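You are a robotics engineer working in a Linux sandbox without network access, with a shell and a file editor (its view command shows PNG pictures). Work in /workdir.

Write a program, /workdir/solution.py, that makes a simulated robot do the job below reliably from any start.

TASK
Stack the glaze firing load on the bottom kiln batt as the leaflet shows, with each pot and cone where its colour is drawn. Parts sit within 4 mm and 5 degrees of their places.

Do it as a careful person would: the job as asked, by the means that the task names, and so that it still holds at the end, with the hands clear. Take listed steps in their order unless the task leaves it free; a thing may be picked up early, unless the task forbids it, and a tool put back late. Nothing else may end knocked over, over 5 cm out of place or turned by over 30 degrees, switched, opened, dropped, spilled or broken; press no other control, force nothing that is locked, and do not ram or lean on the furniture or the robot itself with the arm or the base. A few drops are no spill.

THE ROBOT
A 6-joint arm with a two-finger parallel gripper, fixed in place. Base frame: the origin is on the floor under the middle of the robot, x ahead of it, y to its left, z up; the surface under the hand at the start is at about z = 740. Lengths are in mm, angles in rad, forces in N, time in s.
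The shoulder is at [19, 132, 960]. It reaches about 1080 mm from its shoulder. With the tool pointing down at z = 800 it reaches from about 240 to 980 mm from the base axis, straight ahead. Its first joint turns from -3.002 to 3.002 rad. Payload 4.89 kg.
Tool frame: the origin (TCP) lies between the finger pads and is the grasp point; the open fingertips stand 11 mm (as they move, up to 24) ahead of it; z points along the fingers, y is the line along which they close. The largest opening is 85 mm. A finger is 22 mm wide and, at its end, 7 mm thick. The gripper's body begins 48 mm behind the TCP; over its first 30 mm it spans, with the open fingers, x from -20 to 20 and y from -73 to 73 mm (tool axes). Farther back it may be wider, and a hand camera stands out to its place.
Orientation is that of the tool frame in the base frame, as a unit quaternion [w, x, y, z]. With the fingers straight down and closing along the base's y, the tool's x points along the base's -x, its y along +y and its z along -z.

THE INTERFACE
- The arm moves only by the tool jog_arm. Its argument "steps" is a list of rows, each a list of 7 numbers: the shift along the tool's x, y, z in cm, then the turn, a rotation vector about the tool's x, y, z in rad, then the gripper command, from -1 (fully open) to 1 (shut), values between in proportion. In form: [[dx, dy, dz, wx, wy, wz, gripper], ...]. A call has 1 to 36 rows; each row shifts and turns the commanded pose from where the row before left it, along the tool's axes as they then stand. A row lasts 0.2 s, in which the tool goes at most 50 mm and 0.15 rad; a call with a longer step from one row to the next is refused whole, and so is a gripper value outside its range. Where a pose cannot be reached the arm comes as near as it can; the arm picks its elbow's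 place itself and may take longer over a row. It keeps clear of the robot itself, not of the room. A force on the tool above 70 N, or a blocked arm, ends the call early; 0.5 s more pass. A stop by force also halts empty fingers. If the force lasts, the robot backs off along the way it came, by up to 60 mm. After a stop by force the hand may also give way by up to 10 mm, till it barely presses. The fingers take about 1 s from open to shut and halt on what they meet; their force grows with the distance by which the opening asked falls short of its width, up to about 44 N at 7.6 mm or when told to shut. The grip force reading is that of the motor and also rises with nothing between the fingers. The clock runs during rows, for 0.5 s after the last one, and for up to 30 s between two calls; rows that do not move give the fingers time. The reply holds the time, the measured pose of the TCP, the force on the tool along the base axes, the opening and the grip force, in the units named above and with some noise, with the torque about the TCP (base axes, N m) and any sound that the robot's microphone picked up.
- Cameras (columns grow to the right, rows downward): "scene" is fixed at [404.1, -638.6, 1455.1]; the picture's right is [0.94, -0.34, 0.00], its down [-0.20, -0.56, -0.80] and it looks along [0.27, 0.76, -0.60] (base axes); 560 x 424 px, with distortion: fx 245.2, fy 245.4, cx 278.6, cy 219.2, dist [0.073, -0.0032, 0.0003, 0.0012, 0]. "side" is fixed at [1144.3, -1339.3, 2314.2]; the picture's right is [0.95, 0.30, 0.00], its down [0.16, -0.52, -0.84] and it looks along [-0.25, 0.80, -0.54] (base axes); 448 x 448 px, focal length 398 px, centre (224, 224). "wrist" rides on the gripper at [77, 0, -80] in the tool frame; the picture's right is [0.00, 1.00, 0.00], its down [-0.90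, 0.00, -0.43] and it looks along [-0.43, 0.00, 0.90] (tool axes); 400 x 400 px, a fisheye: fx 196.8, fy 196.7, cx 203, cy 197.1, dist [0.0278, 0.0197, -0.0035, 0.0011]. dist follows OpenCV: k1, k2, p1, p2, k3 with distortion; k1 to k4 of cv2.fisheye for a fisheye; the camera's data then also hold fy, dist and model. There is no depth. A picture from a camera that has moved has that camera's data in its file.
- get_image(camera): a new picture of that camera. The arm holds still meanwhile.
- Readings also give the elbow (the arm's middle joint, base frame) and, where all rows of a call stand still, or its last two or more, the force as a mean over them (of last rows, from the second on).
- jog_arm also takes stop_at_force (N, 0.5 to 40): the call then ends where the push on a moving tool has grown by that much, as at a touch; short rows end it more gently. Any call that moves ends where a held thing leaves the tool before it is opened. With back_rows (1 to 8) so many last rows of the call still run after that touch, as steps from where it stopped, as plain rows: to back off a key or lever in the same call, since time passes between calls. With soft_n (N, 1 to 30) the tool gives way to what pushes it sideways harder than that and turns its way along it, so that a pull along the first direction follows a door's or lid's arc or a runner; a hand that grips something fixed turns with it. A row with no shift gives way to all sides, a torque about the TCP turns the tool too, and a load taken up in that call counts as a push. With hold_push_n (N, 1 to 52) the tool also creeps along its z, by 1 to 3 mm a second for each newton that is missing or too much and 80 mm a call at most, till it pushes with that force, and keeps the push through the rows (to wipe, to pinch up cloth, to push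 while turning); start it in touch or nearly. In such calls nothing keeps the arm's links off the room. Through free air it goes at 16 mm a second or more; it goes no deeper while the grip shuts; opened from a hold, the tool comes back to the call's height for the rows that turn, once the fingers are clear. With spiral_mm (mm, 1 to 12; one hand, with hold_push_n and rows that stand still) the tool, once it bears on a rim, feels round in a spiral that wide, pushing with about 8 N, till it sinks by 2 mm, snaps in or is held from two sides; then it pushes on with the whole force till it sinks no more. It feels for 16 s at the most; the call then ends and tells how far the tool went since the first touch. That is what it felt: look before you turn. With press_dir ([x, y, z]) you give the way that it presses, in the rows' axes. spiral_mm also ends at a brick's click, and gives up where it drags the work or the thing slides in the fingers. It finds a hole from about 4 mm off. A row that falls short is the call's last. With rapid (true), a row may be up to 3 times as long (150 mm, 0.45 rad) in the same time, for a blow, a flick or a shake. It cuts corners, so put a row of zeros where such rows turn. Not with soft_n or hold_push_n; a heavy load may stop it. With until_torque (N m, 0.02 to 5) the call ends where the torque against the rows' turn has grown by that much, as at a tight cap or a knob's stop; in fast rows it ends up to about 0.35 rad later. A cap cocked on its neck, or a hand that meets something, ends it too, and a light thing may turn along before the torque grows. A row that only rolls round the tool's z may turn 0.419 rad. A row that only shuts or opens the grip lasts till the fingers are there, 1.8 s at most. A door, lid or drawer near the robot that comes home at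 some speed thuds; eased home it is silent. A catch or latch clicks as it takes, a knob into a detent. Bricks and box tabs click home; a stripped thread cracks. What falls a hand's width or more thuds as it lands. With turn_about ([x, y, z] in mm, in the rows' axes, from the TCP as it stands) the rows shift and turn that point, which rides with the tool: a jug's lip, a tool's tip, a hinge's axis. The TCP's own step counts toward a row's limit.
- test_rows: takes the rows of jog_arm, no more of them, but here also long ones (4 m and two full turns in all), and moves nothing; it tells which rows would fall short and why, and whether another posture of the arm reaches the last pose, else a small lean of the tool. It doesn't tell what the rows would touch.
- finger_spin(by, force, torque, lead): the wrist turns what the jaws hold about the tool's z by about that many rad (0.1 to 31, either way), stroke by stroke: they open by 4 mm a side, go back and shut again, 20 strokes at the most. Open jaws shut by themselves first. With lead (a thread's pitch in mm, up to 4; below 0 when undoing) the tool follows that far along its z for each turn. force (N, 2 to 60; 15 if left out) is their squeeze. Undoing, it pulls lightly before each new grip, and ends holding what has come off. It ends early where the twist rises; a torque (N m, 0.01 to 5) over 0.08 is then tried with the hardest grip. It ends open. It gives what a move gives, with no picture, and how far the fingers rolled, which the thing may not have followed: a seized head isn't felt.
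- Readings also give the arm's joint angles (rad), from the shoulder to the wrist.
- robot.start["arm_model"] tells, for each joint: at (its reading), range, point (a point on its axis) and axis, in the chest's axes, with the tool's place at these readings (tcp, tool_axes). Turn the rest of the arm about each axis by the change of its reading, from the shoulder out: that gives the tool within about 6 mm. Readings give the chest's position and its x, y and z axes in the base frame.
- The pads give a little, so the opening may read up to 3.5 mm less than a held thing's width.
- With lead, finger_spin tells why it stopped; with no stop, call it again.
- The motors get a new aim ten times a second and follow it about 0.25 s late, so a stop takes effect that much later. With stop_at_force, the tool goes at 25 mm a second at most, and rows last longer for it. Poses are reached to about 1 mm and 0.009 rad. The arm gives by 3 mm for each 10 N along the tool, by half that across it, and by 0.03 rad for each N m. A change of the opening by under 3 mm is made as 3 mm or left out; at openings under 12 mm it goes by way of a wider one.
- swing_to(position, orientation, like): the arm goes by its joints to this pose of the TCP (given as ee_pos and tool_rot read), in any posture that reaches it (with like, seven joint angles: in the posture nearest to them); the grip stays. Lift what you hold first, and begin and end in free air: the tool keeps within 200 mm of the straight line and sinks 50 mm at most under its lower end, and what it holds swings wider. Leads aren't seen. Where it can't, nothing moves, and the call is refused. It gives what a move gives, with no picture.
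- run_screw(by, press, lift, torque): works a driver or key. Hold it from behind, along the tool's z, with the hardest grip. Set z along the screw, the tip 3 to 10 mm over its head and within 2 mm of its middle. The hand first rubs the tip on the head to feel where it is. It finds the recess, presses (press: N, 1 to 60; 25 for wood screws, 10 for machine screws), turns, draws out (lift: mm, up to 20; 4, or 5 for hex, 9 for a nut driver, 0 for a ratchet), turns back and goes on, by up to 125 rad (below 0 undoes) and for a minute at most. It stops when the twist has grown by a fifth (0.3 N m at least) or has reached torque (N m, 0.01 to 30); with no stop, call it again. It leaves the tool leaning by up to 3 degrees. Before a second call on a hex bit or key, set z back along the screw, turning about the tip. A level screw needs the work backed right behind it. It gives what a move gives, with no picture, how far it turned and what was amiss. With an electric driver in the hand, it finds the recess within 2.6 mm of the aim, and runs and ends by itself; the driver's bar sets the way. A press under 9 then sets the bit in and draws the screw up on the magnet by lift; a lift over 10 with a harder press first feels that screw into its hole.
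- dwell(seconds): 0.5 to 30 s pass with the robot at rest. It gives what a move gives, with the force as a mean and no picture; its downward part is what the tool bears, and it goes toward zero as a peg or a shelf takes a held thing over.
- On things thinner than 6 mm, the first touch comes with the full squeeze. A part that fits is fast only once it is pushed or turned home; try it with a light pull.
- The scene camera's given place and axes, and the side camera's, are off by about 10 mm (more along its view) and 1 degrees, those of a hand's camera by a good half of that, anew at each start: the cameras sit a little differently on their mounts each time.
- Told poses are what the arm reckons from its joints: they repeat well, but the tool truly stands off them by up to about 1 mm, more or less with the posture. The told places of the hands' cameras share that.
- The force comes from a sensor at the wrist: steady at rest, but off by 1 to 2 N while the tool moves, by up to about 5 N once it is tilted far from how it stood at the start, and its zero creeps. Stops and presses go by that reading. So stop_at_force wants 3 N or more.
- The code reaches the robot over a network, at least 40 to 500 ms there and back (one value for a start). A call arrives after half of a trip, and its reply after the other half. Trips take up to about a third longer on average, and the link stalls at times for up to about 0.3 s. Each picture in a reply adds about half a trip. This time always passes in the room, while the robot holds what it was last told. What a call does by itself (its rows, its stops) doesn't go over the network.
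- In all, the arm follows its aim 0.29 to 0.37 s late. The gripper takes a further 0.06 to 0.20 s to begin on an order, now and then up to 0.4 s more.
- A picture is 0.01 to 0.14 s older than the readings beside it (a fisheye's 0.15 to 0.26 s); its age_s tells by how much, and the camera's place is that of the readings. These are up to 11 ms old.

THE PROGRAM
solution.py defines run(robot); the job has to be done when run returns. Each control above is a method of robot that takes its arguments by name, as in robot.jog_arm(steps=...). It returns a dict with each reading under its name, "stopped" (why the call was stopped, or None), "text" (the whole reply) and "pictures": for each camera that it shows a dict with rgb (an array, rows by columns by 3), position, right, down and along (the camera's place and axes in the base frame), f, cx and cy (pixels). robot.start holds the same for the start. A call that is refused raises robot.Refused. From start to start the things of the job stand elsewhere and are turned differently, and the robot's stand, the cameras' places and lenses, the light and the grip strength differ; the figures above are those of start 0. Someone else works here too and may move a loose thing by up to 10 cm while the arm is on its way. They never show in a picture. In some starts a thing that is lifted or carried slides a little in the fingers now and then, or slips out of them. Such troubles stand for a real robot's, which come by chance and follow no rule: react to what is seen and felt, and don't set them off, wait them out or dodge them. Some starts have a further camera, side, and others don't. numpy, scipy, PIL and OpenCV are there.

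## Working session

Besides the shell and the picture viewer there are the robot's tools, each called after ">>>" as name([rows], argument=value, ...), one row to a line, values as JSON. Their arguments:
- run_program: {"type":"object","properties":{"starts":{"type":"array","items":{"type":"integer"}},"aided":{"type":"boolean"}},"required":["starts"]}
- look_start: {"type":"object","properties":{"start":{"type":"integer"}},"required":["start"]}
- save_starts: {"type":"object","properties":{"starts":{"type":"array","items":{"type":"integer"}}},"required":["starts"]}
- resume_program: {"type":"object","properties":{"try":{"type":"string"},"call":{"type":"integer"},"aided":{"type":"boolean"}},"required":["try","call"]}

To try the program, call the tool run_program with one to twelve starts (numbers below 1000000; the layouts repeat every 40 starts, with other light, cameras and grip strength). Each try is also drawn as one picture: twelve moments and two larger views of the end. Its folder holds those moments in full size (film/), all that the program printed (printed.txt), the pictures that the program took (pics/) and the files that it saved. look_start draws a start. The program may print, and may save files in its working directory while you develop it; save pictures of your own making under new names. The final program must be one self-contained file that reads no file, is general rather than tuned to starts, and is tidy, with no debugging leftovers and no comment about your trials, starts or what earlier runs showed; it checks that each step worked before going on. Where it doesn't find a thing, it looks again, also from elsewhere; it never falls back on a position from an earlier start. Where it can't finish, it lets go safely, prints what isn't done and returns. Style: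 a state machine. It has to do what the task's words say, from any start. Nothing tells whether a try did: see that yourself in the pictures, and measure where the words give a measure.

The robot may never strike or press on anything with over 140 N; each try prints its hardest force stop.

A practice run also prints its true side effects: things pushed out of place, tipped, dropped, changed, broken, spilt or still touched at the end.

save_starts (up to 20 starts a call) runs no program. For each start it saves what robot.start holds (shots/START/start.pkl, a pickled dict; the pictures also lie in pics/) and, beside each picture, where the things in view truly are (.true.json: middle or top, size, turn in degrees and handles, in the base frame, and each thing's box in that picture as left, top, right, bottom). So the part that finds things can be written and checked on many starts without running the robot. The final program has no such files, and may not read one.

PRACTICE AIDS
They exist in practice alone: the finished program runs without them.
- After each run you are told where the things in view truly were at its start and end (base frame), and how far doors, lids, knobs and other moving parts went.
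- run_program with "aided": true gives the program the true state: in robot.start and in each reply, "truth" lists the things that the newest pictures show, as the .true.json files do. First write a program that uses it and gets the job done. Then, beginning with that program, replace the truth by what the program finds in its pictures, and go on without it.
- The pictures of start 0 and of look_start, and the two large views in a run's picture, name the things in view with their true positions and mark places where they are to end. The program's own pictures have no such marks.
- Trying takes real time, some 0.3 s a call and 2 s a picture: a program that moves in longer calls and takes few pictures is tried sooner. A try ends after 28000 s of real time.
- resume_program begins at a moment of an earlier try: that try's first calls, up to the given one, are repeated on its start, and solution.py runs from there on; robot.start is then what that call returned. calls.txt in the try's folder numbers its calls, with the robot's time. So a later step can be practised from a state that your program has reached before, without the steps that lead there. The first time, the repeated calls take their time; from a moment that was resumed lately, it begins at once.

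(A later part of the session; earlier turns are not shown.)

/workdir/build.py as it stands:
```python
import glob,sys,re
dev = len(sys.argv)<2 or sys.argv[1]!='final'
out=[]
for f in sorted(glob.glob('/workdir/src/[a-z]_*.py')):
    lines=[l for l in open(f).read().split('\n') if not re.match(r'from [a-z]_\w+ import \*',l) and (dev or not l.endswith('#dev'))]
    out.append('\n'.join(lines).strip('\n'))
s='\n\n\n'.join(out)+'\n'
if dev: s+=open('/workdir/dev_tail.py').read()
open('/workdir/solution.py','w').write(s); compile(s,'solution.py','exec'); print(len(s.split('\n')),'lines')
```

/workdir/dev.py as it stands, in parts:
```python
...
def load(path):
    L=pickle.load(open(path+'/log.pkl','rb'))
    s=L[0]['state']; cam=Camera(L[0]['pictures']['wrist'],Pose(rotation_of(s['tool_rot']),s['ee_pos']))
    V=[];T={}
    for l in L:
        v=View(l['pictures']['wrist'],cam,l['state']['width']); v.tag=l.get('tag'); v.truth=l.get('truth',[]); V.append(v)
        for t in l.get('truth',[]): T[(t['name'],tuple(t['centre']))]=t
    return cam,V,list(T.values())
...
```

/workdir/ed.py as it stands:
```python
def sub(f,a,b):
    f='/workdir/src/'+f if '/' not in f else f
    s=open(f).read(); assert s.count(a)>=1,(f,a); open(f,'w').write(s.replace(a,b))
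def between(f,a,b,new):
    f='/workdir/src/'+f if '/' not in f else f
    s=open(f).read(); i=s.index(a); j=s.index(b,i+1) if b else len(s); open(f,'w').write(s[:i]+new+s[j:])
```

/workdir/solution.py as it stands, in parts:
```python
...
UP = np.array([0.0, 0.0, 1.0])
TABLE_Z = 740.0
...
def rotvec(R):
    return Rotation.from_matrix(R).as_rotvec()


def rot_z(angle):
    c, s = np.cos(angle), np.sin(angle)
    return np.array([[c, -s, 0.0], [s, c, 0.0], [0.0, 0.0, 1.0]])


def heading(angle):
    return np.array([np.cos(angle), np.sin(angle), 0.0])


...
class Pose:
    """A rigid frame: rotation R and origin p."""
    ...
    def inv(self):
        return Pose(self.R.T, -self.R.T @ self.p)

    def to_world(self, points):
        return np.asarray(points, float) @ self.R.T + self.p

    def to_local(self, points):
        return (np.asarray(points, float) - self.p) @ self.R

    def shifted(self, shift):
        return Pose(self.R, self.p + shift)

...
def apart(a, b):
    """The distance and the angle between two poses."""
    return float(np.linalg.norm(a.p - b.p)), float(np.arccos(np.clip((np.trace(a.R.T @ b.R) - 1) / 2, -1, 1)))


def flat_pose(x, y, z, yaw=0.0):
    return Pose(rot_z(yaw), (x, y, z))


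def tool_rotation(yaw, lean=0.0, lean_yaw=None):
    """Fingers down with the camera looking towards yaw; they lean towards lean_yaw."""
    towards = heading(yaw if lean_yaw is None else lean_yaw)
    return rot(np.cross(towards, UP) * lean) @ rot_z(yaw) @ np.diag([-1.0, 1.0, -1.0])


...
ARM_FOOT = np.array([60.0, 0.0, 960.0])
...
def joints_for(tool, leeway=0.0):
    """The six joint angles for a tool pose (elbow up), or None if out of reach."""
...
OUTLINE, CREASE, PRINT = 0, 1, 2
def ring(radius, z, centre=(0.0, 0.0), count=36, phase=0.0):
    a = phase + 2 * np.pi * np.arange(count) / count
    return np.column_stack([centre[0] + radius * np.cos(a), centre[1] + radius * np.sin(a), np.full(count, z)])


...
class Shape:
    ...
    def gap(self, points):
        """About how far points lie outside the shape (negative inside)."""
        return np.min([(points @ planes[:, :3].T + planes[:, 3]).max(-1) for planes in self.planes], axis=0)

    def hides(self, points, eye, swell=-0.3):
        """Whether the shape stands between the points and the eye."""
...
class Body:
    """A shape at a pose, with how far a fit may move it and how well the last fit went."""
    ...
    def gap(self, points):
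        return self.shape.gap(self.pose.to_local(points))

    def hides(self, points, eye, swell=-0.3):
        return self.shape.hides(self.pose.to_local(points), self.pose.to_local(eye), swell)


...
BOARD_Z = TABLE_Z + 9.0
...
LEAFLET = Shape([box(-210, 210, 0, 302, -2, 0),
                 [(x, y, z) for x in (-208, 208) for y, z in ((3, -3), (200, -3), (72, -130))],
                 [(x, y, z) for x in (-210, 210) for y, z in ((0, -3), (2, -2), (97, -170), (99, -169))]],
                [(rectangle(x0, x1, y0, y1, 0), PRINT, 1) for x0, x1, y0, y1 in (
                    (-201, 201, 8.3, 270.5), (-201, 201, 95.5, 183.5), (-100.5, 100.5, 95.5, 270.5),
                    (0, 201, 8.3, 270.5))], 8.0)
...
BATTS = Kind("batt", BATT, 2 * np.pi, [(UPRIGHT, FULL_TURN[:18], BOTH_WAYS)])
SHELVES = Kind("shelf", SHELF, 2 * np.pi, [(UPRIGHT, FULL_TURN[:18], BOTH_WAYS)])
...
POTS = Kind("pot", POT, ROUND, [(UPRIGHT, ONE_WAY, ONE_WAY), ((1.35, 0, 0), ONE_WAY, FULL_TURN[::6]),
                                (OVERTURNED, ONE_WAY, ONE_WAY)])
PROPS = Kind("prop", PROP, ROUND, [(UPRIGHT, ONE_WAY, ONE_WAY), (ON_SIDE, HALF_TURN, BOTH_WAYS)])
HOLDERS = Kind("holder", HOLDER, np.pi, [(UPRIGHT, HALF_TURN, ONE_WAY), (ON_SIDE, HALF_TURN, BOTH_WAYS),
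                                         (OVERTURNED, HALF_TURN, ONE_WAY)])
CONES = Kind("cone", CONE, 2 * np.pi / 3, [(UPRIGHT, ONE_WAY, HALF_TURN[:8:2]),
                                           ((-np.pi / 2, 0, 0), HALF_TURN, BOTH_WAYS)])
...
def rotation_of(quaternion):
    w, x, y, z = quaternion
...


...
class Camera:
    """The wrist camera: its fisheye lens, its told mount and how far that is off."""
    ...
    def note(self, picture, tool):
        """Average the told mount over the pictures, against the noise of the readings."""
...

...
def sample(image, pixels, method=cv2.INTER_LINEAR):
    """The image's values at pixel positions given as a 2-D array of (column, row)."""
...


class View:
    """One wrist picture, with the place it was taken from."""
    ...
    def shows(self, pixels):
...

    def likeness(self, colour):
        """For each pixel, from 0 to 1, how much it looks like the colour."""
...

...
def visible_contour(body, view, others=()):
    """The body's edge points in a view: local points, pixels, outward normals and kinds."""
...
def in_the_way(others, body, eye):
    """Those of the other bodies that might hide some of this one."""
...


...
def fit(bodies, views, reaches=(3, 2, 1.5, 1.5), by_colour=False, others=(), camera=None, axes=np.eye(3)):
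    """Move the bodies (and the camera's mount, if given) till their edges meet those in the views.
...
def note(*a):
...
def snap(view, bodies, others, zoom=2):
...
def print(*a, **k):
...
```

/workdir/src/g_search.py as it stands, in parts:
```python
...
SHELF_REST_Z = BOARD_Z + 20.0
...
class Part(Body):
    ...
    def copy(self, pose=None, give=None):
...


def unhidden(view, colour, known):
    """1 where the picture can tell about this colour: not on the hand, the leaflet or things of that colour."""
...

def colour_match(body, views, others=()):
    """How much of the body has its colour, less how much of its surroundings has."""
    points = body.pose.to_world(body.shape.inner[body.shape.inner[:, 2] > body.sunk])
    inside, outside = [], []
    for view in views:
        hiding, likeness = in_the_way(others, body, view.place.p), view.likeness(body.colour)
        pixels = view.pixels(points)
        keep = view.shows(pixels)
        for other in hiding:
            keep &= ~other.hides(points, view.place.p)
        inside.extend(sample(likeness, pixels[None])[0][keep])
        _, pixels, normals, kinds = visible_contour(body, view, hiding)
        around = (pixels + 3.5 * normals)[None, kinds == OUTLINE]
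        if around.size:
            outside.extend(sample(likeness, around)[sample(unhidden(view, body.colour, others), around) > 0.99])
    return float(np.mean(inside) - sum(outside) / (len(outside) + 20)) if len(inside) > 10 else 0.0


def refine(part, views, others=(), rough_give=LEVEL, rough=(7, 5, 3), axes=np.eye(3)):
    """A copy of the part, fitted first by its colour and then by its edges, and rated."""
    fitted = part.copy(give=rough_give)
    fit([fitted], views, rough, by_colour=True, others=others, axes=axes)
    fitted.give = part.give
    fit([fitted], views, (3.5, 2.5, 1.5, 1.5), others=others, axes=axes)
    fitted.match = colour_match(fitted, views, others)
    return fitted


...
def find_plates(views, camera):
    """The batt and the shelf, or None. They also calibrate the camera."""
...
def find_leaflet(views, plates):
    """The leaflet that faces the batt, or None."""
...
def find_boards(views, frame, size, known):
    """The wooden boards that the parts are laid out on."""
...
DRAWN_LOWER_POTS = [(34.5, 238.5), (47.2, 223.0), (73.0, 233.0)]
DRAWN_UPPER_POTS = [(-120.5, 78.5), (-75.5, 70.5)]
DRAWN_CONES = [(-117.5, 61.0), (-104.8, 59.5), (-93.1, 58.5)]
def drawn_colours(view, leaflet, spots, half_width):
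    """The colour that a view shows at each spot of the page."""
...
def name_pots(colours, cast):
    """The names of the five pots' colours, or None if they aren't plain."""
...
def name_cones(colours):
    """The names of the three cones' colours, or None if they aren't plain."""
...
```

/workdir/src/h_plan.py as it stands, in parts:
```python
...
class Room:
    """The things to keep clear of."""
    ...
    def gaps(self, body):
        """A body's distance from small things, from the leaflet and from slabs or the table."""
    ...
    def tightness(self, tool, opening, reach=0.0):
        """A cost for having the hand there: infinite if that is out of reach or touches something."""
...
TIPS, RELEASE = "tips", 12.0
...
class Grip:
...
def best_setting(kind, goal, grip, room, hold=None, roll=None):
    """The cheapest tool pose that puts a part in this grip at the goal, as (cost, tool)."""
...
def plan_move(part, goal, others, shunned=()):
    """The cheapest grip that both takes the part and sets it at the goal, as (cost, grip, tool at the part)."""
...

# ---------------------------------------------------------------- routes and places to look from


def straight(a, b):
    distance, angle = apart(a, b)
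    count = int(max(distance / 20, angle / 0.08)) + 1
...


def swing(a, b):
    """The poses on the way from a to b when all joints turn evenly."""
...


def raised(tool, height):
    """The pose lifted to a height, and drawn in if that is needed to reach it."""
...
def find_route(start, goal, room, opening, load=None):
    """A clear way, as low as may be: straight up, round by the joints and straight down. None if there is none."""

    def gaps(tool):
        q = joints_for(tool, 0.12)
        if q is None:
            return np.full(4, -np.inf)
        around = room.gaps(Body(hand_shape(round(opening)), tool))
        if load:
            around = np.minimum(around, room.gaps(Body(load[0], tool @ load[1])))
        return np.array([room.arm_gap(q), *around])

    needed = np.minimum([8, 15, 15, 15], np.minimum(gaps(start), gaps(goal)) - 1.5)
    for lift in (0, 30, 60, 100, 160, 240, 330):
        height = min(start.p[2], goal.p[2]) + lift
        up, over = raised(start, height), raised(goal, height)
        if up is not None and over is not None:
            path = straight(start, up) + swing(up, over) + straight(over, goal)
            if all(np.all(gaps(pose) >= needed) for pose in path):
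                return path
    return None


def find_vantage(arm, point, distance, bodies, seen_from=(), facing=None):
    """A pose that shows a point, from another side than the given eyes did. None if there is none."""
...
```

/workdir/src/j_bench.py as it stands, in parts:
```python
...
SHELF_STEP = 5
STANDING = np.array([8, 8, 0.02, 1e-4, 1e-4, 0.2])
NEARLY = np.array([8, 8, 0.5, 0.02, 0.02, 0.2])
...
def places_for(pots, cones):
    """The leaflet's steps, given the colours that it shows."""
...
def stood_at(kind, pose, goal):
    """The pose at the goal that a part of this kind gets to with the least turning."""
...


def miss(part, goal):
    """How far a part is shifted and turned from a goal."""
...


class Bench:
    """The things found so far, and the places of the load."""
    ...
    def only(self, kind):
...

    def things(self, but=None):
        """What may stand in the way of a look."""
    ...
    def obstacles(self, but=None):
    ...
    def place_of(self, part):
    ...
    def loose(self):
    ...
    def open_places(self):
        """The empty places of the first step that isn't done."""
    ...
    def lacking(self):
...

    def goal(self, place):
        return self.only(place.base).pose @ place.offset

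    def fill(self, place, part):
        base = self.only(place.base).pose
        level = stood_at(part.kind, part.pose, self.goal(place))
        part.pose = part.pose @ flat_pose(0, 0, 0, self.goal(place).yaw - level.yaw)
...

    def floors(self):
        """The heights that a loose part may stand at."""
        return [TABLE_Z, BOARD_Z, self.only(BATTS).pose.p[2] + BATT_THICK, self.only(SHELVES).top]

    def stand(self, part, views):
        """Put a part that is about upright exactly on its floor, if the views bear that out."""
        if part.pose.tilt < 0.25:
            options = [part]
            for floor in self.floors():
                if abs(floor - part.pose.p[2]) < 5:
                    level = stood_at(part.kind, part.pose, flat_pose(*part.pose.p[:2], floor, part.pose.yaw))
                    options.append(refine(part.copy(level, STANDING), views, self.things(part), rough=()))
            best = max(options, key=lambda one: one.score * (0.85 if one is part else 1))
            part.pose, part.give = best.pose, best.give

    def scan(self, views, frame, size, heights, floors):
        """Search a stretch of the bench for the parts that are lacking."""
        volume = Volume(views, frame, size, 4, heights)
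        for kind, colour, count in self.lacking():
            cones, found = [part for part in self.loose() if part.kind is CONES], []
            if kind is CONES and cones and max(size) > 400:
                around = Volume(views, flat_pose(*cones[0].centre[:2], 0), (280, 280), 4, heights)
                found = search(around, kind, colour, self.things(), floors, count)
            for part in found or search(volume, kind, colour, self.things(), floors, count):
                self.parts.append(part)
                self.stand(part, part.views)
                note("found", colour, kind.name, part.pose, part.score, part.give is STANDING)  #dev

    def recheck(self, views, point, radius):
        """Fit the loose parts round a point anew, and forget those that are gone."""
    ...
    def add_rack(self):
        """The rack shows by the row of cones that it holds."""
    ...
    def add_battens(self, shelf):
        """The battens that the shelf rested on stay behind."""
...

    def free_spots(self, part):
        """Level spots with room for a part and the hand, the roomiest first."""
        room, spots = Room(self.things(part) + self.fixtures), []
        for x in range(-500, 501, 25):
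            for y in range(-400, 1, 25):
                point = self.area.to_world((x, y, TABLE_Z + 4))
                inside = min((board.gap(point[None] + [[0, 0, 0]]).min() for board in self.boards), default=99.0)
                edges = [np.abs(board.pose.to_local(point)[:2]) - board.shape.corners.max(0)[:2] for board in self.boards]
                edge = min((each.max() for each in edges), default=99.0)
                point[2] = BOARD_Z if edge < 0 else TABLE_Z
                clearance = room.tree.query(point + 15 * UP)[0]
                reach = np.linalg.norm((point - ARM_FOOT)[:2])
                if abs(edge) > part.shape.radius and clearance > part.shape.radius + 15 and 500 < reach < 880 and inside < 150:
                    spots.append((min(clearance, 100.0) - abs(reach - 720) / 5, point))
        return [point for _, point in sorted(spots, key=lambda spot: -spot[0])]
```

View /workdir/v/a.png

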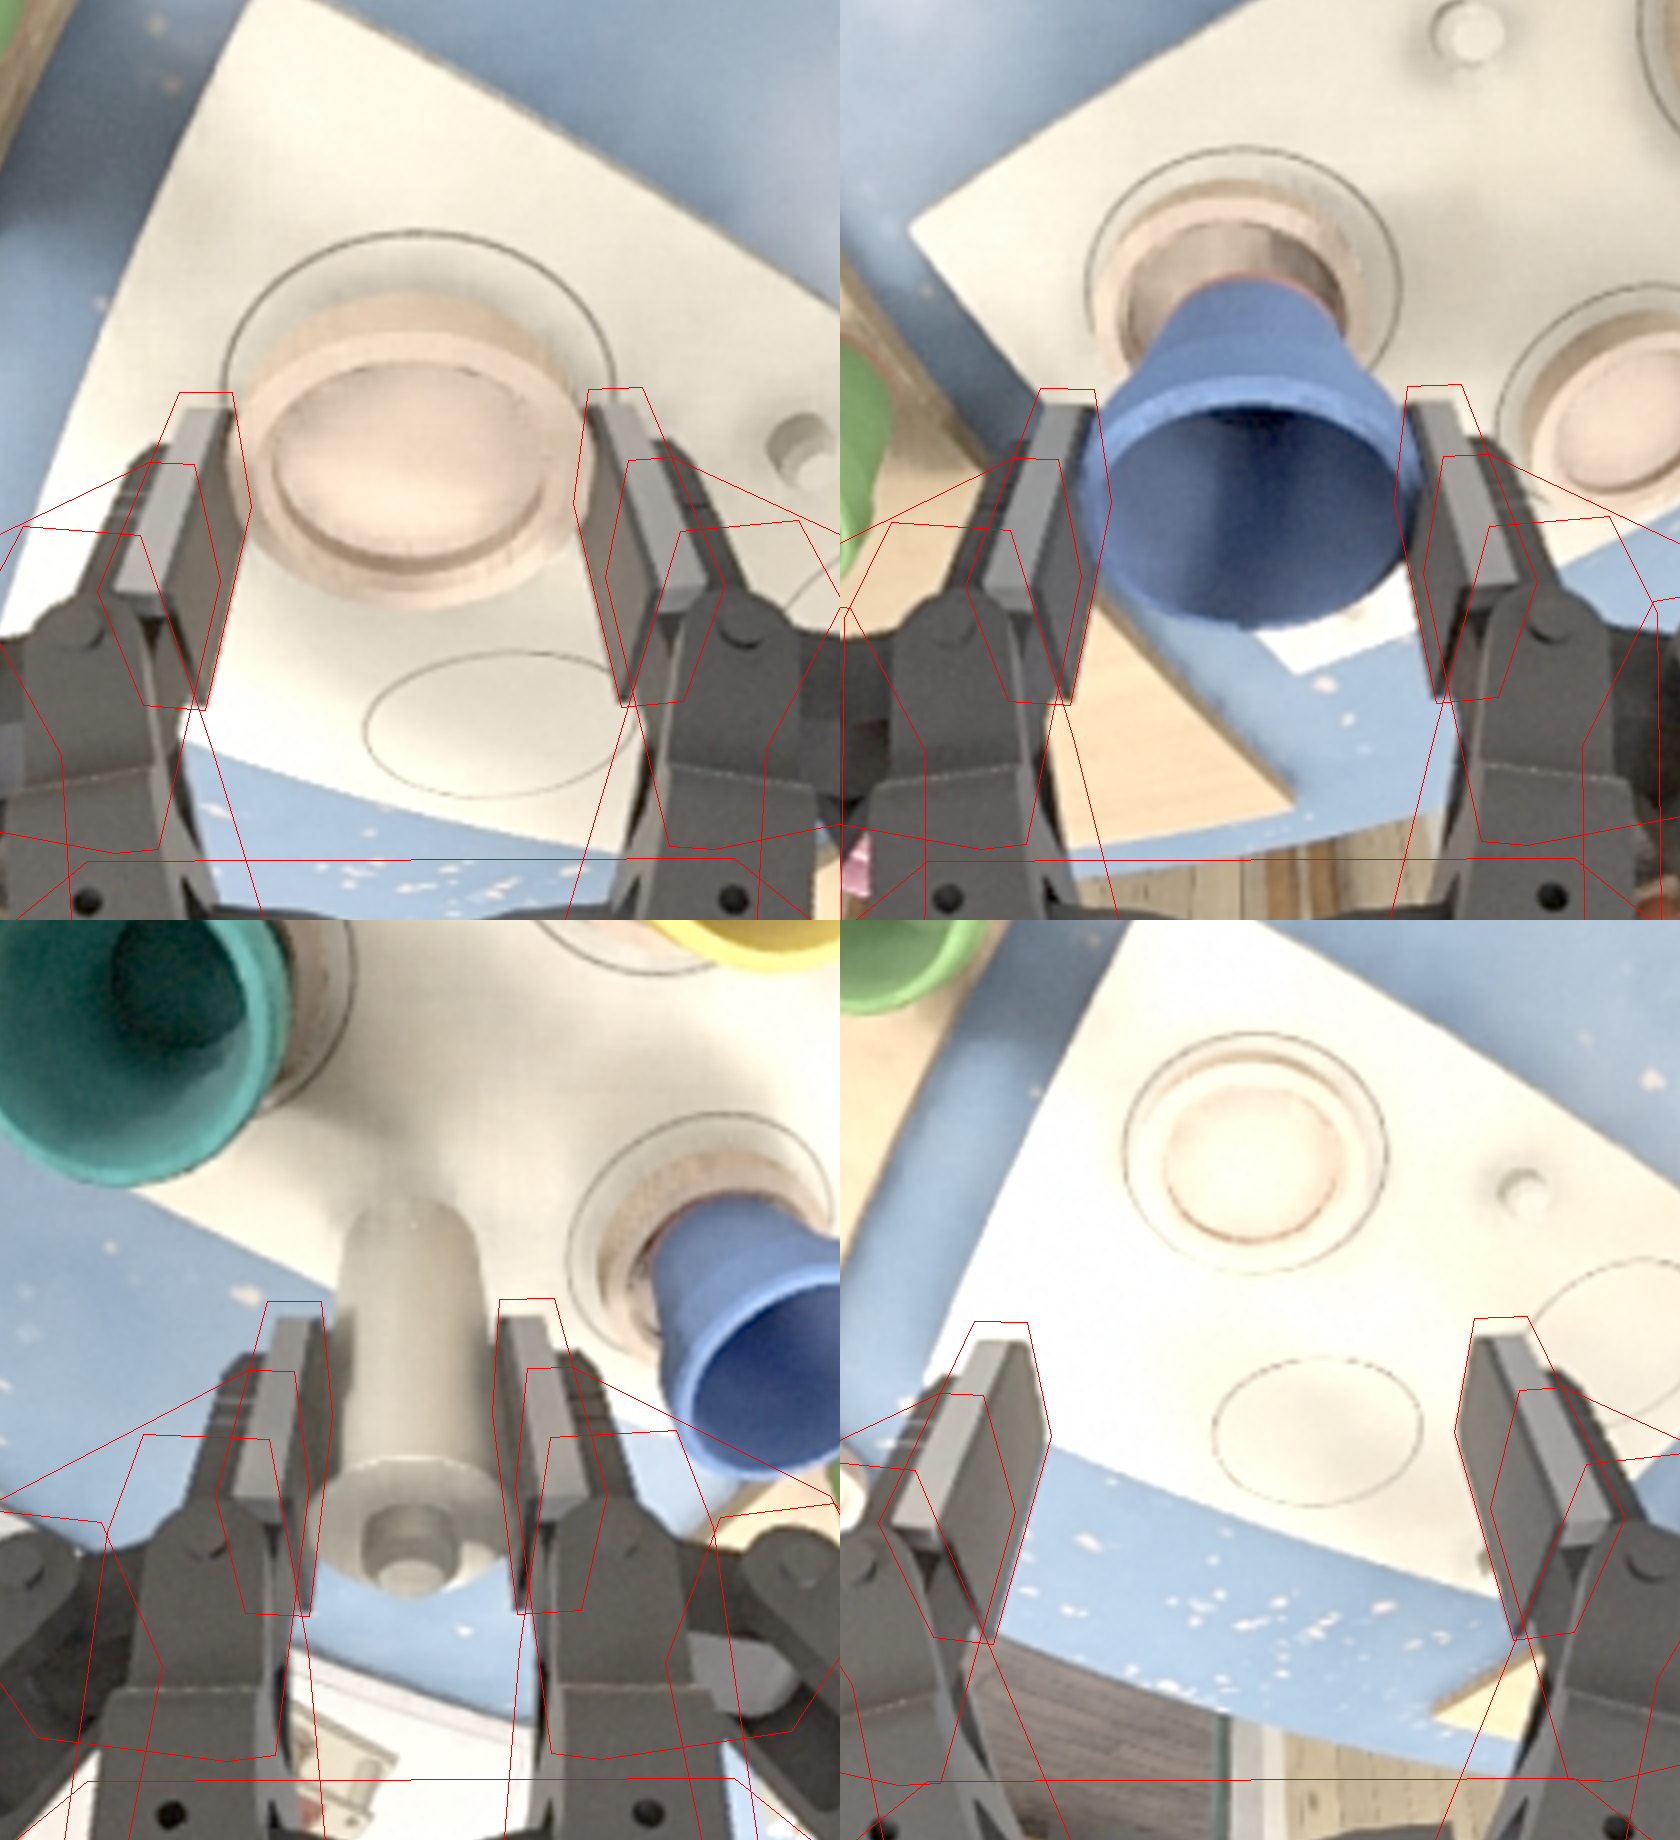

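```bash
cd /workdir; cat > src/i_arm.py <<'E'
from h_plan import *
# ---------------------------------------------------------------- driving the robot


class Trouble(Exception):
    """A move or a check did not work out."""


class Arm:
    """The robot's controls, in terms of tool poses and openings."""

    def __init__(self, robot):
        self.robot, self.opening = robot, 85.0
        self.read(robot.start)
        self.camera = Camera(robot.start["pictures"]["wrist"], self.tool)

    def read(self, reply):
        self.tool = Pose(rotation_of(reply["tool_rot"]), reply["ee_pos"])
        self.joints = np.delete(reply["joint angles"], 2)
        self.width, self.stopped = float(reply["width"]), reply.get("stopped")
        self.force, self.grip_force = np.array(reply["ft_force"], float), float(reply["finger_force"])  #dev

    def jog(self, poses, still=0, **options):
        """Go through the poses, one a row. Returns why the arm stopped early, or None."""
        poses, command = [*poses, *[poses[-1]] * still], float(np.clip(1 - 2 * self.opening / 85, -1, 1))
        for first in range(0, len(poses), 36):
            chunk = [self.tool, *poses[first:first + 36]]
            rows = [[*(a.to_local(b.p) / 10).tolist(), *rotvec(a.R.T @ b.R).tolist(), command]
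                    for a, b in zip(chunk, chunk[1:])]
            try:
                self.read(self.robot.jog_arm(steps=rows, **options))
            except self.robot.Refused as refusal:
                raise Trouble(f"a move was refused ({refusal})") from refusal
            if self.stopped:
                break
        return self.stopped

    def follow(self, path, pace=1.0, still=3):
        """Run along a path, speeding up and slowing down gently."""
        path = [self.tool, *path]
        rows = np.cumsum([0] + [max(np.divide(apart(a, b), (43 * pace, 0.135 * pace))) + 1e-6
                                for a, b in zip(path, path[1:])])
        count = int(rows[-1]) + 3
        speeds = np.minimum(np.minimum(np.arange(count) + 1, count - np.arange(count)), 3)
        places = np.interp(np.cumsum(speeds) / speeds.sum() * rows[-1], rows, np.arange(len(path)))
        poses = [between(path[int(place)], path[min(int(place) + 1, len(path) - 1)], place % 1) for place in places]
        if self.jog(poses, still):
            raise Trouble(self.stopped)
        if apart(self.tool, path[-1])[0] > 6:
            raise Trouble("the arm fell short of a pose")

    def line(self, goal, pace=0.6, still=3):
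        self.follow(straight(self.tool, goal), pace, still)

    def feel(self, waypoints, force, slow=0.0):
        """Go through waypoints, the last stretch slowly, till the tool meets something. Returns whether it did."""
        poses, end = [], waypoints[-1]
        for a, b in zip([self.tool, *waypoints], waypoints):
            count = int(max(np.divide(apart(a, b), (1.2, 0.01)))) + 1
            poses += [between(a, b, (index + 1) / count) for index in range(count)]
        return bool(self.jog([pose for index, pose in enumerate(poses)
                              if index % 4 == 3 or apart(pose, end)[0] <= slow + 1e-6], stop_at_force=force))

    def set_opening(self, opening):
        if opening != self.opening:
            self.opening = opening
            self.jog([self.tool], 1)

    def look(self):
        picture = self.robot.get_image(camera="wrist")["pictures"]["wrist"]
        self.camera.note(picture, self.tool)
        return View(picture, self.camera, self.width)
E
python - <<'E'
from ed import *
between('g_search.py','def colour_match(','def refine(','''def colour_inside(body, views, others=()):
    """How much the visible points of a body look like its colour."""
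    points, inside = body.pose.to_world(body.shape.inner[body.shape.inner[:, 2] > body.sunk]), []
    for view in views:
        pixels = view.pixels(points)
        keep = view.shows(pixels)
        for other in in_the_way(others, body, view.place.p):
            keep &= ~other.hides(points, view.place.p)
        inside.extend(sample(view.likeness(body.colour), pixels[None])[0][keep])
    return inside


def colour_match(body, views, others=()):
    """How much of the body has its colour, less how much of its surroundings has."""
    inside, outside = colour_inside(body, views, others), []
    for view in views:
        _, pixels, normals, kinds = visible_contour(body, view, in_the_way(others, body, view.place.p))
        around = (pixels + 3.5 * normals)[None, kinds == OUTLINE]
        if around.size:
            usable = sample(unhidden(view, body.colour, others), around) > 0.99
            outside.extend(sample(view.likeness(body.colour), around)[usable])
    return float(np.mean(inside) - sum(outside) / (len(outside) + 20)) if len(inside) > 10 else 0.0


''')
sub('h_plan.py','''    needed = np.minimum([8, 15, 15, 15], np.minimum(gaps(start), gaps(goal)) - 1.5)
    for lift in (0, 30, 60, 100, 160, 240, 330):
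        height = min(start.p[2], goal.p[2]) + lift
''','''    needed = np.minimum([8, 15, 15, 15], np.minimum(gaps(start), gaps(goal)) - 1.5)
    hanging = max(tool.p[2] - Body(load[0], tool @ load[1]).bottom for tool in (start, goal)) if load else 24.0
    for lift in (0, 30, 60, 100, 160, 240, 330):
        height = max(min(start.p[2], goal.p[2]), CRUISING_Z + hanging) + lift
''')
sub('h_plan.py','''places to look from

''','''places to look from

CRUISING_Z = BOARD_Z + 80.0

''')
between('j_bench.py','    def free_spots(',None,'''    def free_spots(self, part):
        """Level spots on the boards or beside them with room for a part and the hand, the best first."""
        room, spots = Room(self.things(part) + self.fixtures), []
        for point in self.area.to_world([(x, y, 0) for x in range(-480, 481, 20) for y in range(-380, -59, 20)]):
            edge = min(((np.abs(board.pose.to_local(point)) - board.shape.corners.max(0))[:2].max()
                        for board in self.boards), default=np.inf)
            point[2] = BOARD_Z if edge < 0 else TABLE_Z
            clearance, reach = room.tree.query(point + 15 * UP)[0], np.linalg.norm((point - ARM_FOOT)[:2])
            if part.shape.radius < min(abs(edge), clearance - 12) and edge < 130 and 550 < reach < 880:
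                spots.append((abs(reach - 720) / 5 - min(clearance, 110.0) + 30 * (edge > 0), point))
        chosen = []
        for _, point in sorted(spots, key=lambda spot: spot[0]):
            if all(np.linalg.norm(point - other) > 70 for other in chosen):
                chosen.append(point)
        return chosen[:3]

    def resting_poses(self, part):
        """Ways to put a part aside: upright, or else as it lies, with its top towards the robot."""
        upright, lying = [], []
        for point in self.free_spots(part):
            out = np.arctan2(*(point - ARM_FOOT)[1::-1])
            upright.append(flat_pose(*point, out))
            if part.kind in (POTS, PROPS, CONES, HOLDERS) and part.pose.tilt > 0.7:
                rest = part.kind.rests[1]
                for turn in (0.0, 0.9, -0.9):
                    R = rot_z(out + np.pi + turn - np.arctan2(rest.R[1, 2], rest.R[0, 2])) @ rest.R
                    lying.append(Pose(R, point + rest.lift * UP - (R @ part.shape.middle) * [1, 1, 0]))
        return upright + lying
''')
sub('j_bench.py','''    def goal(self, place):
        return self.only(place.base).pose @ place.offset
''','''    def goal(self, place):
        """Where a place lies; the shelf goes by where the props really stand."""
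        props = [other.seat.p - other.offset.p for other in self.places if other.kind is PROPS and other.part]
        shift = np.mean(props, axis=0) * [1, 1, 0] if props and place.kind is SHELVES else 0.0
        return self.only(place.base).pose @ place.offset.shifted(shift)
''')
E
cat > src/k_job.py <<'E'
from j_bench import *
# ---------------------------------------------------------------- the job

OVERVIEW_HEIGHT, OVERVIEW_REACH = 1130.0, 640.0
OVERVIEW_TURNS = np.radians([(-15, 90), (20, 90), (55, 90), (40, -90), (5, -90), (-25, -90)])
SURVEY_AIMS = [(-440, -150), (-420, -290), (-280, -290), (-290, -150), (-140, -290),
               (140, -290), (280, -290), (290, -150), (420, -290), (440, -150)]
HOVER, SQUEEZE, TOUCH = 70.0, 7.0, 4.0
FIRM, SLID = np.array([1.5, 0.5, 0.15, 0.01, 0.01, 0.02]), np.array([4, 0.5, 3, 0.02, 0.15, 0.03])
PROBES = np.vstack([np.zeros((2, 3)), ring(1.1, 0, count=6), ring(2.1, 0, count=10)])
MOST_TROUBLES, MOST_SURVEYS = 30, 5


class State(Enum):
    OVERVIEW, CALIBRATE, READ, SURVEY, CHOOSE, LOCATE, PICK, CARRY, PLACE, CHECK = range(10)
    INSPECT, SEEK, RECOVER, GIVE_UP, FINISH, END = range(10, 16)


class Move:
    """A part's way to its place or, without one, to a spot where it is put aside."""

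    def __init__(self, part, place, goal, grip, tool):
        self.part, self.place, self.goal, self.grip, self.tool = part, place, goal, grip, tool
        self.origin, self.hold = part.pose, grip.hold

    @property
    def sinks(self):
        return self.place.sinks if self.place else 0.0


class Job:
    """The state machine. Each state is a method that returns the next state."""

    def __init__(self, robot):
        self.arm, self.bench, self.move = Arm(robot), None, None
        self.views, self.shunned = [], []
        self.troubles, self.surveys, self.inspected = 0, 0, None
        self.amiss, self.just_searched = None, False

    def run(self):
        state = State.OVERVIEW
        while state is not State.END:
            note("==", state.name)  #dev
            try:
                state = getattr(self, state.name.lower())()
            except Trouble as trouble:
                print(f"{state.name.lower()}: {trouble}")
                self.troubles += 1
                state = {State.GIVE_UP: State.FINISH, State.FINISH: State.END}.get(state, State.RECOVER)

    # ---- helpers

    @property
    def held(self):
        return self.move.part if self.move and self.move.part.held else None

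    @property
    def grip_holds(self):
        return self.arm.width > self.arm.opening + 2.0

    def travel(self, goal, opening=None):
        """Go to a pose by a clear way; the fingers may change their opening meanwhile."""
        arm, held = self.arm, self.held
        route = find_route(arm.tool, goal, Room(self.bench.obstacles(held)), max(arm.width, opening or 0),
                           held and (held.shape, self.move.hold))
        if route is None:
            raise Trouble("there is no clear way")
        arm.opening = opening or arm.opening
        arm.follow(route)

    def look_at(self, point, distance, seen_from=(), facing=None):
        """A view of a point, or None if there is no place to look from."""
        pose = find_vantage(self.arm, point, distance, self.bench.obstacles(), seen_from, facing)
        if pose is None:
            return None
        self.travel(pose, 85)
        return self.arm.look()

    def look_round(self, point, distance, count):
        views = []
        for _ in range(count):
            views += filter(None, [self.look_at(point, distance, [view.place.p for view in views])])
        if not views:
            raise Trouble("there is no place to look from")
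        return views

    def track(self, base, views):
        """Fit a part that bears others anew."""
        seen = base.copy(give=STANDING)
        fit([seen], views, (4, 3, 2, 1.5, 1.5), others=self.bench.things(base))
        note("track", base.kind.name, base.pose.inv() @ seen.pose, seen.support, seen.seen)  #dev
        if seen.seen > 40:
            if seen.support < 0.25:
                raise Trouble(f"the {base.kind.name} isn't where it was")
            self.bench.shift(base, seen.pose)

    def sight_load(self):
        """Look where the held part sits in the fingers, and where its base stands."""
        move, view = self.move, self.arm.look()
        part, tool = move.part, view.tool
        part.pose = tool @ move.hold
        firm = part.copy(give=FIRM)
        fit([firm], [view], (3, 2, 1.5, 1.5), axes=tool.R)
        slid = [part.copy(part.pose.shifted(-drop * UP), SLID) for drop in (0, 4, 8)]
        for one in slid:
            fit([one], [view], (6, 4, 3, 2, 1.5, 1.5), axes=tool.R)
        seen = max([firm, *slid], key=lambda one: one.support * (1.0 if one is firm else 0.8))
        note("in hand", seen is firm, *[(tool.to_local(s.centre) - tool.to_local(part.centre), (tool.R.T @ rotvec(s.pose.R @ part.pose.R.T))[1] * 57.3, s.support) for s in (firm, max(slid, key=lambda one: one.support))], self.arm.width)  #dev
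        part.pose, move.hold = seen.pose, tool.inv() @ seen.pose
        if move.place:
            self.track(self.bench.only(move.place.base), [view])
            move.goal = self.bench.goal(move.place)
        snap(view, [part] + ([self.bench.only(move.place.base)] if move.place else []), self.bench.things())  #dev

    def setting(self):
        """The tool pose that sets the held part at its goal."""
        move = self.move
        return stood_at(move.part.kind, self.arm.tool @ move.hold, move.goal) @ move.hold.inv()

    def offset(self):
        """From the goal to where the held part is."""
        return (self.arm.tool @ self.move.hold).p - self.move.goal.p

    # ---- getting to know the bench

    def overview(self):
        arm = self.arm
        arm.line(arm.tool.shifted(max(0.0, OVERVIEW_HEIGHT - arm.tool.p[2]) * UP), 1.0, 0)
        for azimuth, turn in OVERVIEW_TURNS + 0.15 * self.troubles:
            spot = (ARM_FOOT + OVERVIEW_REACH * heading(azimuth))[:2]
            arm.follow(swing(arm.tool, Pose(tool_rotation(azimuth + turn), [*spot, OVERVIEW_HEIGHT])))
            self.views.append(arm.look())
        plates = find_plates(self.views, arm.camera)
        if plates is None:
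            raise Trouble("the batt and the shelf weren't found")
        arm.camera.calibrated = True
        for view in self.views:
            view.forget()
        leaflet = find_leaflet(self.views, plates)
        if leaflet is None:
            raise Trouble("the leaflet wasn't found")
        self.bench = Bench(plates, leaflet)
        note("plates", plates[0].pose, plates[1].pose, leaflet.pose, plates[0].support, plates[1].support, leaflet.support)  #dev
        return State.CALIBRATE

    def calibrate(self):
        plates = [self.bench.only(BATTS), self.bench.only(SHELVES)]
        self.views += self.look_round(plates[0].centre, 200, 4)
        fit(plates, self.views, (4, 3, 2, 1.5, 1.5), others=[self.bench.leaflet], camera=self.arm.camera)
        fit([self.bench.leaflet], self.views)
        note("plates", plates[0].pose, plates[1].pose, self.bench.leaflet.pose, plates[0].support, plates[1].support, self.arm.camera.error * [1, 1, 1, 57, 57, 57])  #dev
        return State.READ

    def read_spots(self, spots, half_width, seen_from):
        """The colours at spots of the leaflet, in a close view of their own."""
        leaflet = self.bench.leaflet
        for _ in range(2):
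            view = self.look_at(leaflet.pose.to_world((*np.mean(spots, 0), 0)), 200, seen_from, leaflet.pose.R[:, 2])
            if view:
                seen_from.append(view.place.p)
                page = Body(LEAFLET, leaflet.pose, NEARLY)
                fit([page], [view])
                snap(view, [page], [])  #dev
                colours = drawn_colours(view, page, spots, half_width)
                if colours is not None and page.support > 0.3:
                    return colours
        raise Trouble("the leaflet can't be seen well")

    def read(self):
        lower_eyes, upper_eyes = [], []
        for _ in range(3):
            lower = self.read_spots(DRAWN_LOWER_POTS, 3.0, lower_eyes)
            upper = self.read_spots(DRAWN_UPPER_POTS + DRAWN_CONES, 0.7, upper_eyes)
            pots, cones = name_pots(np.vstack([lower, upper[:2]]), self.arm.camera.cast), name_cones(upper[2:])
            note("read", pots, cones, upper[2:])  #dev
            if pots and cones:
                self.bench.places = places_for(pots, cones)
                return State.SURVEY
        raise Trouble("the leaflet's colours aren't plain")

    def survey(self):
        bench, views = self.bench, []
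        self.surveys += 1
        if self.surveys > MOST_SURVEYS:
            return State.GIVE_UP
        for x, y in SURVEY_AIMS:
            point = bench.area.to_world((x, y + 40 * (self.surveys - 1), BOARD_Z))
            views += filter(None, [self.look_at(point, 270, [view.place.p for view in views[-2:]])])
        frame, size = bench.area @ flat_pose(0, -180, 0), (1200, 720)
        if not bench.boards:
            views += self.views
            fit([bench.only(BATTS), bench.only(SHELVES)], views, others=[bench.leaflet], camera=self.arm.camera)
            note("camera", self.arm.camera.error * [1, 1, 1, 57, 57, 57], bench.only(BATTS).pose, bench.only(SHELVES).pose)  #dev
            bench.boards = find_boards(views, frame, size, bench.things())
            note("boards", *[(b.pose, b.shape.corners.max(0)[:2] * 2) for b in bench.boards])  #dev
        bench.recheck(views, frame.p, np.inf)
        bench.scan(views, frame, size, [TABLE_Z, BOARD_Z])
        if not bench.fixtures:
            bench.add_rack()
        return State.CHOOSE

    def seek(self):
        """Look closely round the spot where something is amiss."""
        bench, point = self.bench, np.array([*self.amiss[:2], max(self.amiss[2] - 40, BOARD_Z + 15)])
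        self.troubles += 1
        views = self.look_round(point, 250, 3)
        self.review(views)
        bench.recheck(views, point, 170)
        bench.scan(views, flat_pose(*point[:2], 0), (380, 380), bench.floors(point))
        self.amiss, self.just_searched = None, True
        return State.CHOOSE

    def review(self, views):
        """Fit the batt and the parts on it anew; a part that is off its place counts as loose again."""
        bench, sound = self.bench, True
        self.track(bench.only(BATTS), views)
        for place in bench.places:
            if place.part:
                seen = place.part.copy(give=STANDING)
                fit([seen], views, (3, 2, 1.5, 1.5), others=bench.things(place.part))
                distance, angle = miss(seen, bench.goal(place))
                note("review", place, bench.goal(place).inv() @ seen.pose, seen.support, seen.seen)  #dev
                hidden = place.step < SHELF_STEP and bench.place_of(bench.only(SHELVES))
                if seen.seen > 60 and not hidden:
                    bench.shift(place.part, seen.pose)
                    if seen.support > 0.2 and distance < 3.6 and angle < 0.07:
                        bench.fill(place, place.part)
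                    else:
                        place.part, self.amiss, sound = None, seen.centre, False
        return sound

    # ---- moving one part

    def choose(self):
        bench = self.bench
        places = bench.open_places()
        step = places[0].step if places else np.inf
        if self.troubles > MOST_TROUBLES:
            return State.GIVE_UP
        if step in (SHELF_STEP, np.inf) and self.inspected != step:
            self.inspected = step
            return State.INSPECT
        if not places:
            return State.FINISH
        pairs = [(place, part) for place in places for part in bench.loose()
                 if part.kind is place.kind and part.colour == place.colour]
        if not pairs:
            return State.SURVEY
        pairs.sort(key=lambda pair: np.linalg.norm(pair[1].pose.p - bench.goal(pair[0]).p) + 1000 * pair[1].pose.tilt)
        self.move = self.direct_move(pairs) or self.move_aside(*pairs[0])
        if not self.move:
            self.amiss = pairs[0][1].centre
            raise Trouble(f"there is no grip for {pairs[0][0]}")
        return State.LOCATE

    def direct_move(self, pairs):
        """An easy move of one of the parts to its place, else the least hard one, else None."""
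        best = (np.inf, None)
        for place, part in pairs:
            goal = self.bench.goal(place)
            cost, grip, tool = plan_move(part, goal, self.bench.obstacles(part), self.shunned)
            note("plan", place, part.pose, cost, grip and (grip.sort, grip.skew), tool and joints_for(tool))  #dev
            if cost < best[0]:
                best = cost, Move(part, place, goal, grip, tool)
            if cost < 5:
                break
        return best[1]

    def move_aside(self, place, part):
        """A move to a spot from which the part can be taken to its place, or None."""
        best, others = (np.inf, None), self.bench.obstacles(part)
        for pose in self.bench.resting_poses(part):
            cost, grip, tool = plan_move(part, pose, others, self.shunned)
            if cost < best[0]:
                cost += min(plan_move(part.copy(pose), self.bench.goal(place), others)[0], 20.0)
                note("plan aside", pose, cost, (grip.sort, grip.skew))  #dev
                if cost < best[0]:
                    best = cost, Move(part, None, pose, grip, tool)
            if best[0] < 7:
                break
        return best[1]

    def locate(self):
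        move, bench = self.move, self.bench
        part, hover = move.part, move.tool.shifted(HOVER * UP)
        self.amiss = part.centre
        self.travel(hover, 85 if Room(bench.obstacles()).tightness(hover, 85) < 2 else move.grip.opening)
        view = self.arm.look()
        seen = refine(part.copy(give=STANDING if part.give is STANDING else NEARLY), [view], bench.things(part),
                      STANDING, (5, 3))
        found = seen.support > 0.3 and np.linalg.norm(seen.centre - part.centre) < 5
        shares = [colour_inside(other, [view], bench.things(other)) for other in bench.loose()
                  if np.linalg.norm(other.centre - part.centre) < 170]
        moved = any(len(share) > 25 and np.mean(share) < 0.15 for share in shares)
        note("locate", seen.centre - part.centre, seen.support, seen.match, seen.seen, [np.mean(s) for s in shares if len(s) > 25])  #dev
        snap(view, [seen], bench.things(part))  #dev
        if (moved or not found) and not (self.just_searched and seen.support > 0.15):
            return State.SEEK
        if found:
            turn = stood_at(part.kind, part.pose, seen.pose)
            move.tool = turn @ part.pose.inv() @ move.tool
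            part.pose = move.origin = turn
        self.just_searched = False
        return State.PICK

    def pick(self):
        move, arm = self.move, self.arm
        part, arm.opening = move.part, move.grip.opening
        arm.line(move.tool.shifted((HOVER - 10) * UP), still=1)
        if arm.feel([move.tool.shifted((HOVER - 20) * UP), move.tool], 6.0) and arm.tool.p[2] > move.tool.p[2] + 2:
            self.shunned.append(move.grip)
            raise Trouble(f"the fingers met something on the way to the {part.kind.name}")
        arm.set_opening(move.grip.width - SQUEEZE)
        note("gripped", move.tool.inv() @ arm.tool, arm.force, arm.width, arm.grip_force)  #dev
        if abs(arm.width - move.grip.width + 1) > 3.5:
            self.shunned.append(move.grip)
            raise Trouble(f"the fingers shut to {arm.width:.0f} mm on the {part.kind.name}")
        part.held, move.hold = True, move.grip.hold.shifted(arm.tool.to_local(move.tool.p) * [1, 0, 1])
        if part.kind is SHELVES and abs(part.pose.p[2] - SHELF_REST_Z) < 4:
            self.bench.add_battens(part.pose)
        if arm.feel([arm.tool.shifted(20 * UP)], 20.0):
            raise Trouble(arm.stopped)
        arm.line(arm.tool.shifted((HOVER - 20) * UP), still=0)
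        return State.CARRY

    def carry(self):
        move = self.move
        _, tool = best_setting(move.part.kind, move.goal, move.grip, Room(self.bench.obstacles(move.part)),
                               move.hold, self.arm.joints[5])
        if tool is None:
            raise Trouble(f"the {move.part.kind.name} can't be set down in this grip")
        if self.grip_holds:
            self.travel(tool.shifted((move.sinks + 28) * UP))
        if not self.grip_holds:
            raise Trouble(f"the {move.part.kind.name} has left the fingers")
        return State.PLACE

    def place(self):
        move, arm = self.move, self.arm
        self.sight_load()
        if move.sinks > 7:
            self.insert()
        else:
            tool = self.setting()
            arm.line(tool.shifted((move.sinks + 12) * UP), still=0)
            arm.feel([tool.shifted((move.sinks + 6) * UP), tool.shifted(-6 * UP)], TOUCH, 10)
            note("touch", bool(arm.stopped), self.offset(), arm.force)  #dev
        if not self.grip_holds:
            raise Trouble(f"the {move.part.kind.name} has left the fingers")
        if self.offset()[2] > 10:
            raise Trouble(f"the {move.part.kind.name} met something on its way down")
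        pose = arm.tool @ move.hold
        arm.set_opening(move.grip.width + RELEASE)
        move.part.held, move.part.pose = False, pose.shifted((move.goal.p[2] - pose.p[2]) * UP)
        self.amiss = move.part.centre
        arm.line(arm.tool.shifted(HOVER * UP))
        return State.CHECK

    def insert(self):
        """Lower the part into or over its seat; where it meets the rim, probe round the spot."""
        move, arm = self.move, self.arm
        for index, probe in enumerate(PROBES):
            if index < 2:
                arm.line(self.setting().shifted((move.sinks + 4) * UP))
                self.sight_load()
                if apart(arm.tool, self.setting())[1] > 0.012:
                    arm.line(self.setting().shifted((move.sinks + 4) * UP), still=1)
            for _ in range(4):
                shift = probe + (move.sinks + 3) * UP - self.offset()
                if np.linalg.norm(shift[:2]) < 0.4:
                    break
                arm.jog([arm.tool.shifted(max(shift[2], 0) * UP), arm.tool.shifted(shift)], 1)
            arm.feel([arm.tool.shifted(-(self.offset()[2] + 4) * UP)], TOUCH, 30)
            note("probe", index, bool(arm.stopped), self.offset(), arm.force)  #dev
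            if self.offset()[2] < 2.5 or not self.grip_holds:
                return
            arm.jog([arm.tool.shifted(max(2.0, move.sinks + 3 - self.offset()[2]) * UP)])
        raise Trouble(f"the {move.part.kind.name} doesn't go home")

    def check(self):
        move, bench = self.move, self.bench
        part, view = move.part, self.arm.look()
        if move.place:
            self.track(bench.only(move.place.base), [view])
            move.goal = bench.goal(move.place)
        seen = part.copy(stood_at(part.kind, part.pose, move.goal), STANDING)
        fit([seen], [view], (5, 4, 3, 2, 1.5, 1.5), others=bench.things(part))
        note("check", move.goal.inv() @ seen.pose, miss(seen, move.goal), seen.support, seen.seen)  #dev
        snap(view, [seen], bench.things(part))  #dev
        if seen.support < 0.25:
            return State.SEEK
        part.pose, part.give, self.amiss = seen.pose, STANDING, None
        if move.place:
            move.place.tries += 1
            distance, angle = miss(part, move.goal)
            if distance < min(1.8 + 0.4 * move.place.tries, 3.5) and angle < 0.06:
                bench.fill(move.place, part)
            else:
                self.troubles += 1
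        return State.CHOOSE

    def inspect(self):
        """Look the load over, before the shelf hides its lower level and at the end."""
        middle = self.bench.only(BATTS).centre + (20 if self.inspected == SHELF_STEP else 95) * UP
        if self.review(self.look_round(middle, 220, 3)):
            return State.CHOOSE
        self.inspected = None
        return State.SEEK

    # ---- when things go wrong, and the end

    def recover(self):
        arm, move, held = self.arm, self.move, self.held
        if self.troubles > (MOST_TROUBLES if self.bench and self.bench.places else 3):
            return State.GIVE_UP
        if not self.bench:
            return State.OVERVIEW
        if held and self.grip_holds:
            arm.line(arm.tool.shifted(20 * UP), still=0)
            if move.place:
                self.shunned.append(move.grip)
                self.amiss, move.place, move.goal = move.goal.p, None, move.origin
            return State.CARRY
        if held:
            held.held, self.amiss = False, arm.tool.p
            self.bench.forget(held, arm.tool @ move.hold)
        if move and arm.tool.p[2] < move.tool.p[2] + HOVER - 5:
            arm.set_opening(move.grip.opening)
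            arm.line(Pose(arm.tool.R, [*arm.tool.p[:2], move.tool.p[2] + HOVER]), still=0)
        self.move = None
        return State.READ if not self.bench.places else State.CHOOSE if self.amiss is None else State.SEEK

    def give_up(self):
        """Set down what is held, right where it is."""
        arm = self.arm
        if self.held:
            arm.feel([Pose(arm.tool.R, [*arm.tool.p[:2], TABLE_Z])], TOUCH)
            arm.set_opening(self.move.grip.opening)
        return State.FINISH

    def finish(self):
        undone = [place for place in self.bench.places if not place.part] if self.bench and self.bench.places else None
        if undone is None:
            print("Not done: nothing was stacked.")
        for place in undone or []:
            print("Not done:", place)
        self.arm.line(raised(self.arm.tool, OVERVIEW_HEIGHT - 80) or self.arm.tool, 1.0)
        if undone == []:
            print("The load is stacked.")
        return State.END


def run(robot):
    Job(robot).run()
E
python - <<'E'
from ed import *
between('j_bench.py','    def floors(self):','    def stand(','''    def floors(self, point):
        """The heights that a loose part near a point may stand at."""
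        plates = [plate for plate in (self.only(BATTS), self.only(SHELVES)) if plate.gap(point) < 150]
        return [TABLE_Z, BOARD_Z] + [plate.top for plate in plates]

    def forget(self, part, pose):
        """Note that a part was lost at a pose."""
        if part.kind is SHELVES:
            part.pose = pose
        else:
            self.parts.remove(part)

''')
sub('j_bench.py','for floor in self.floors():','for floor in self.floors(part.centre):')
sub('j_bench.py','''    def scan(self, views, frame, size, heights, floors):
        """Search a stretch of the bench for the parts that are lacking."""
''','''    def scan(self, views, frame, size, floors):
        """Search a stretch of the bench for the parts that are lacking."""
        heights = np.arange(TABLE_Z + 5.5, max(floors) + 63, 9)
''')
E
python build.py; python -m pyflakes solution.py 2>&1 | head
```

```text
1948 lines
python3.13: No module named pyflakes
```

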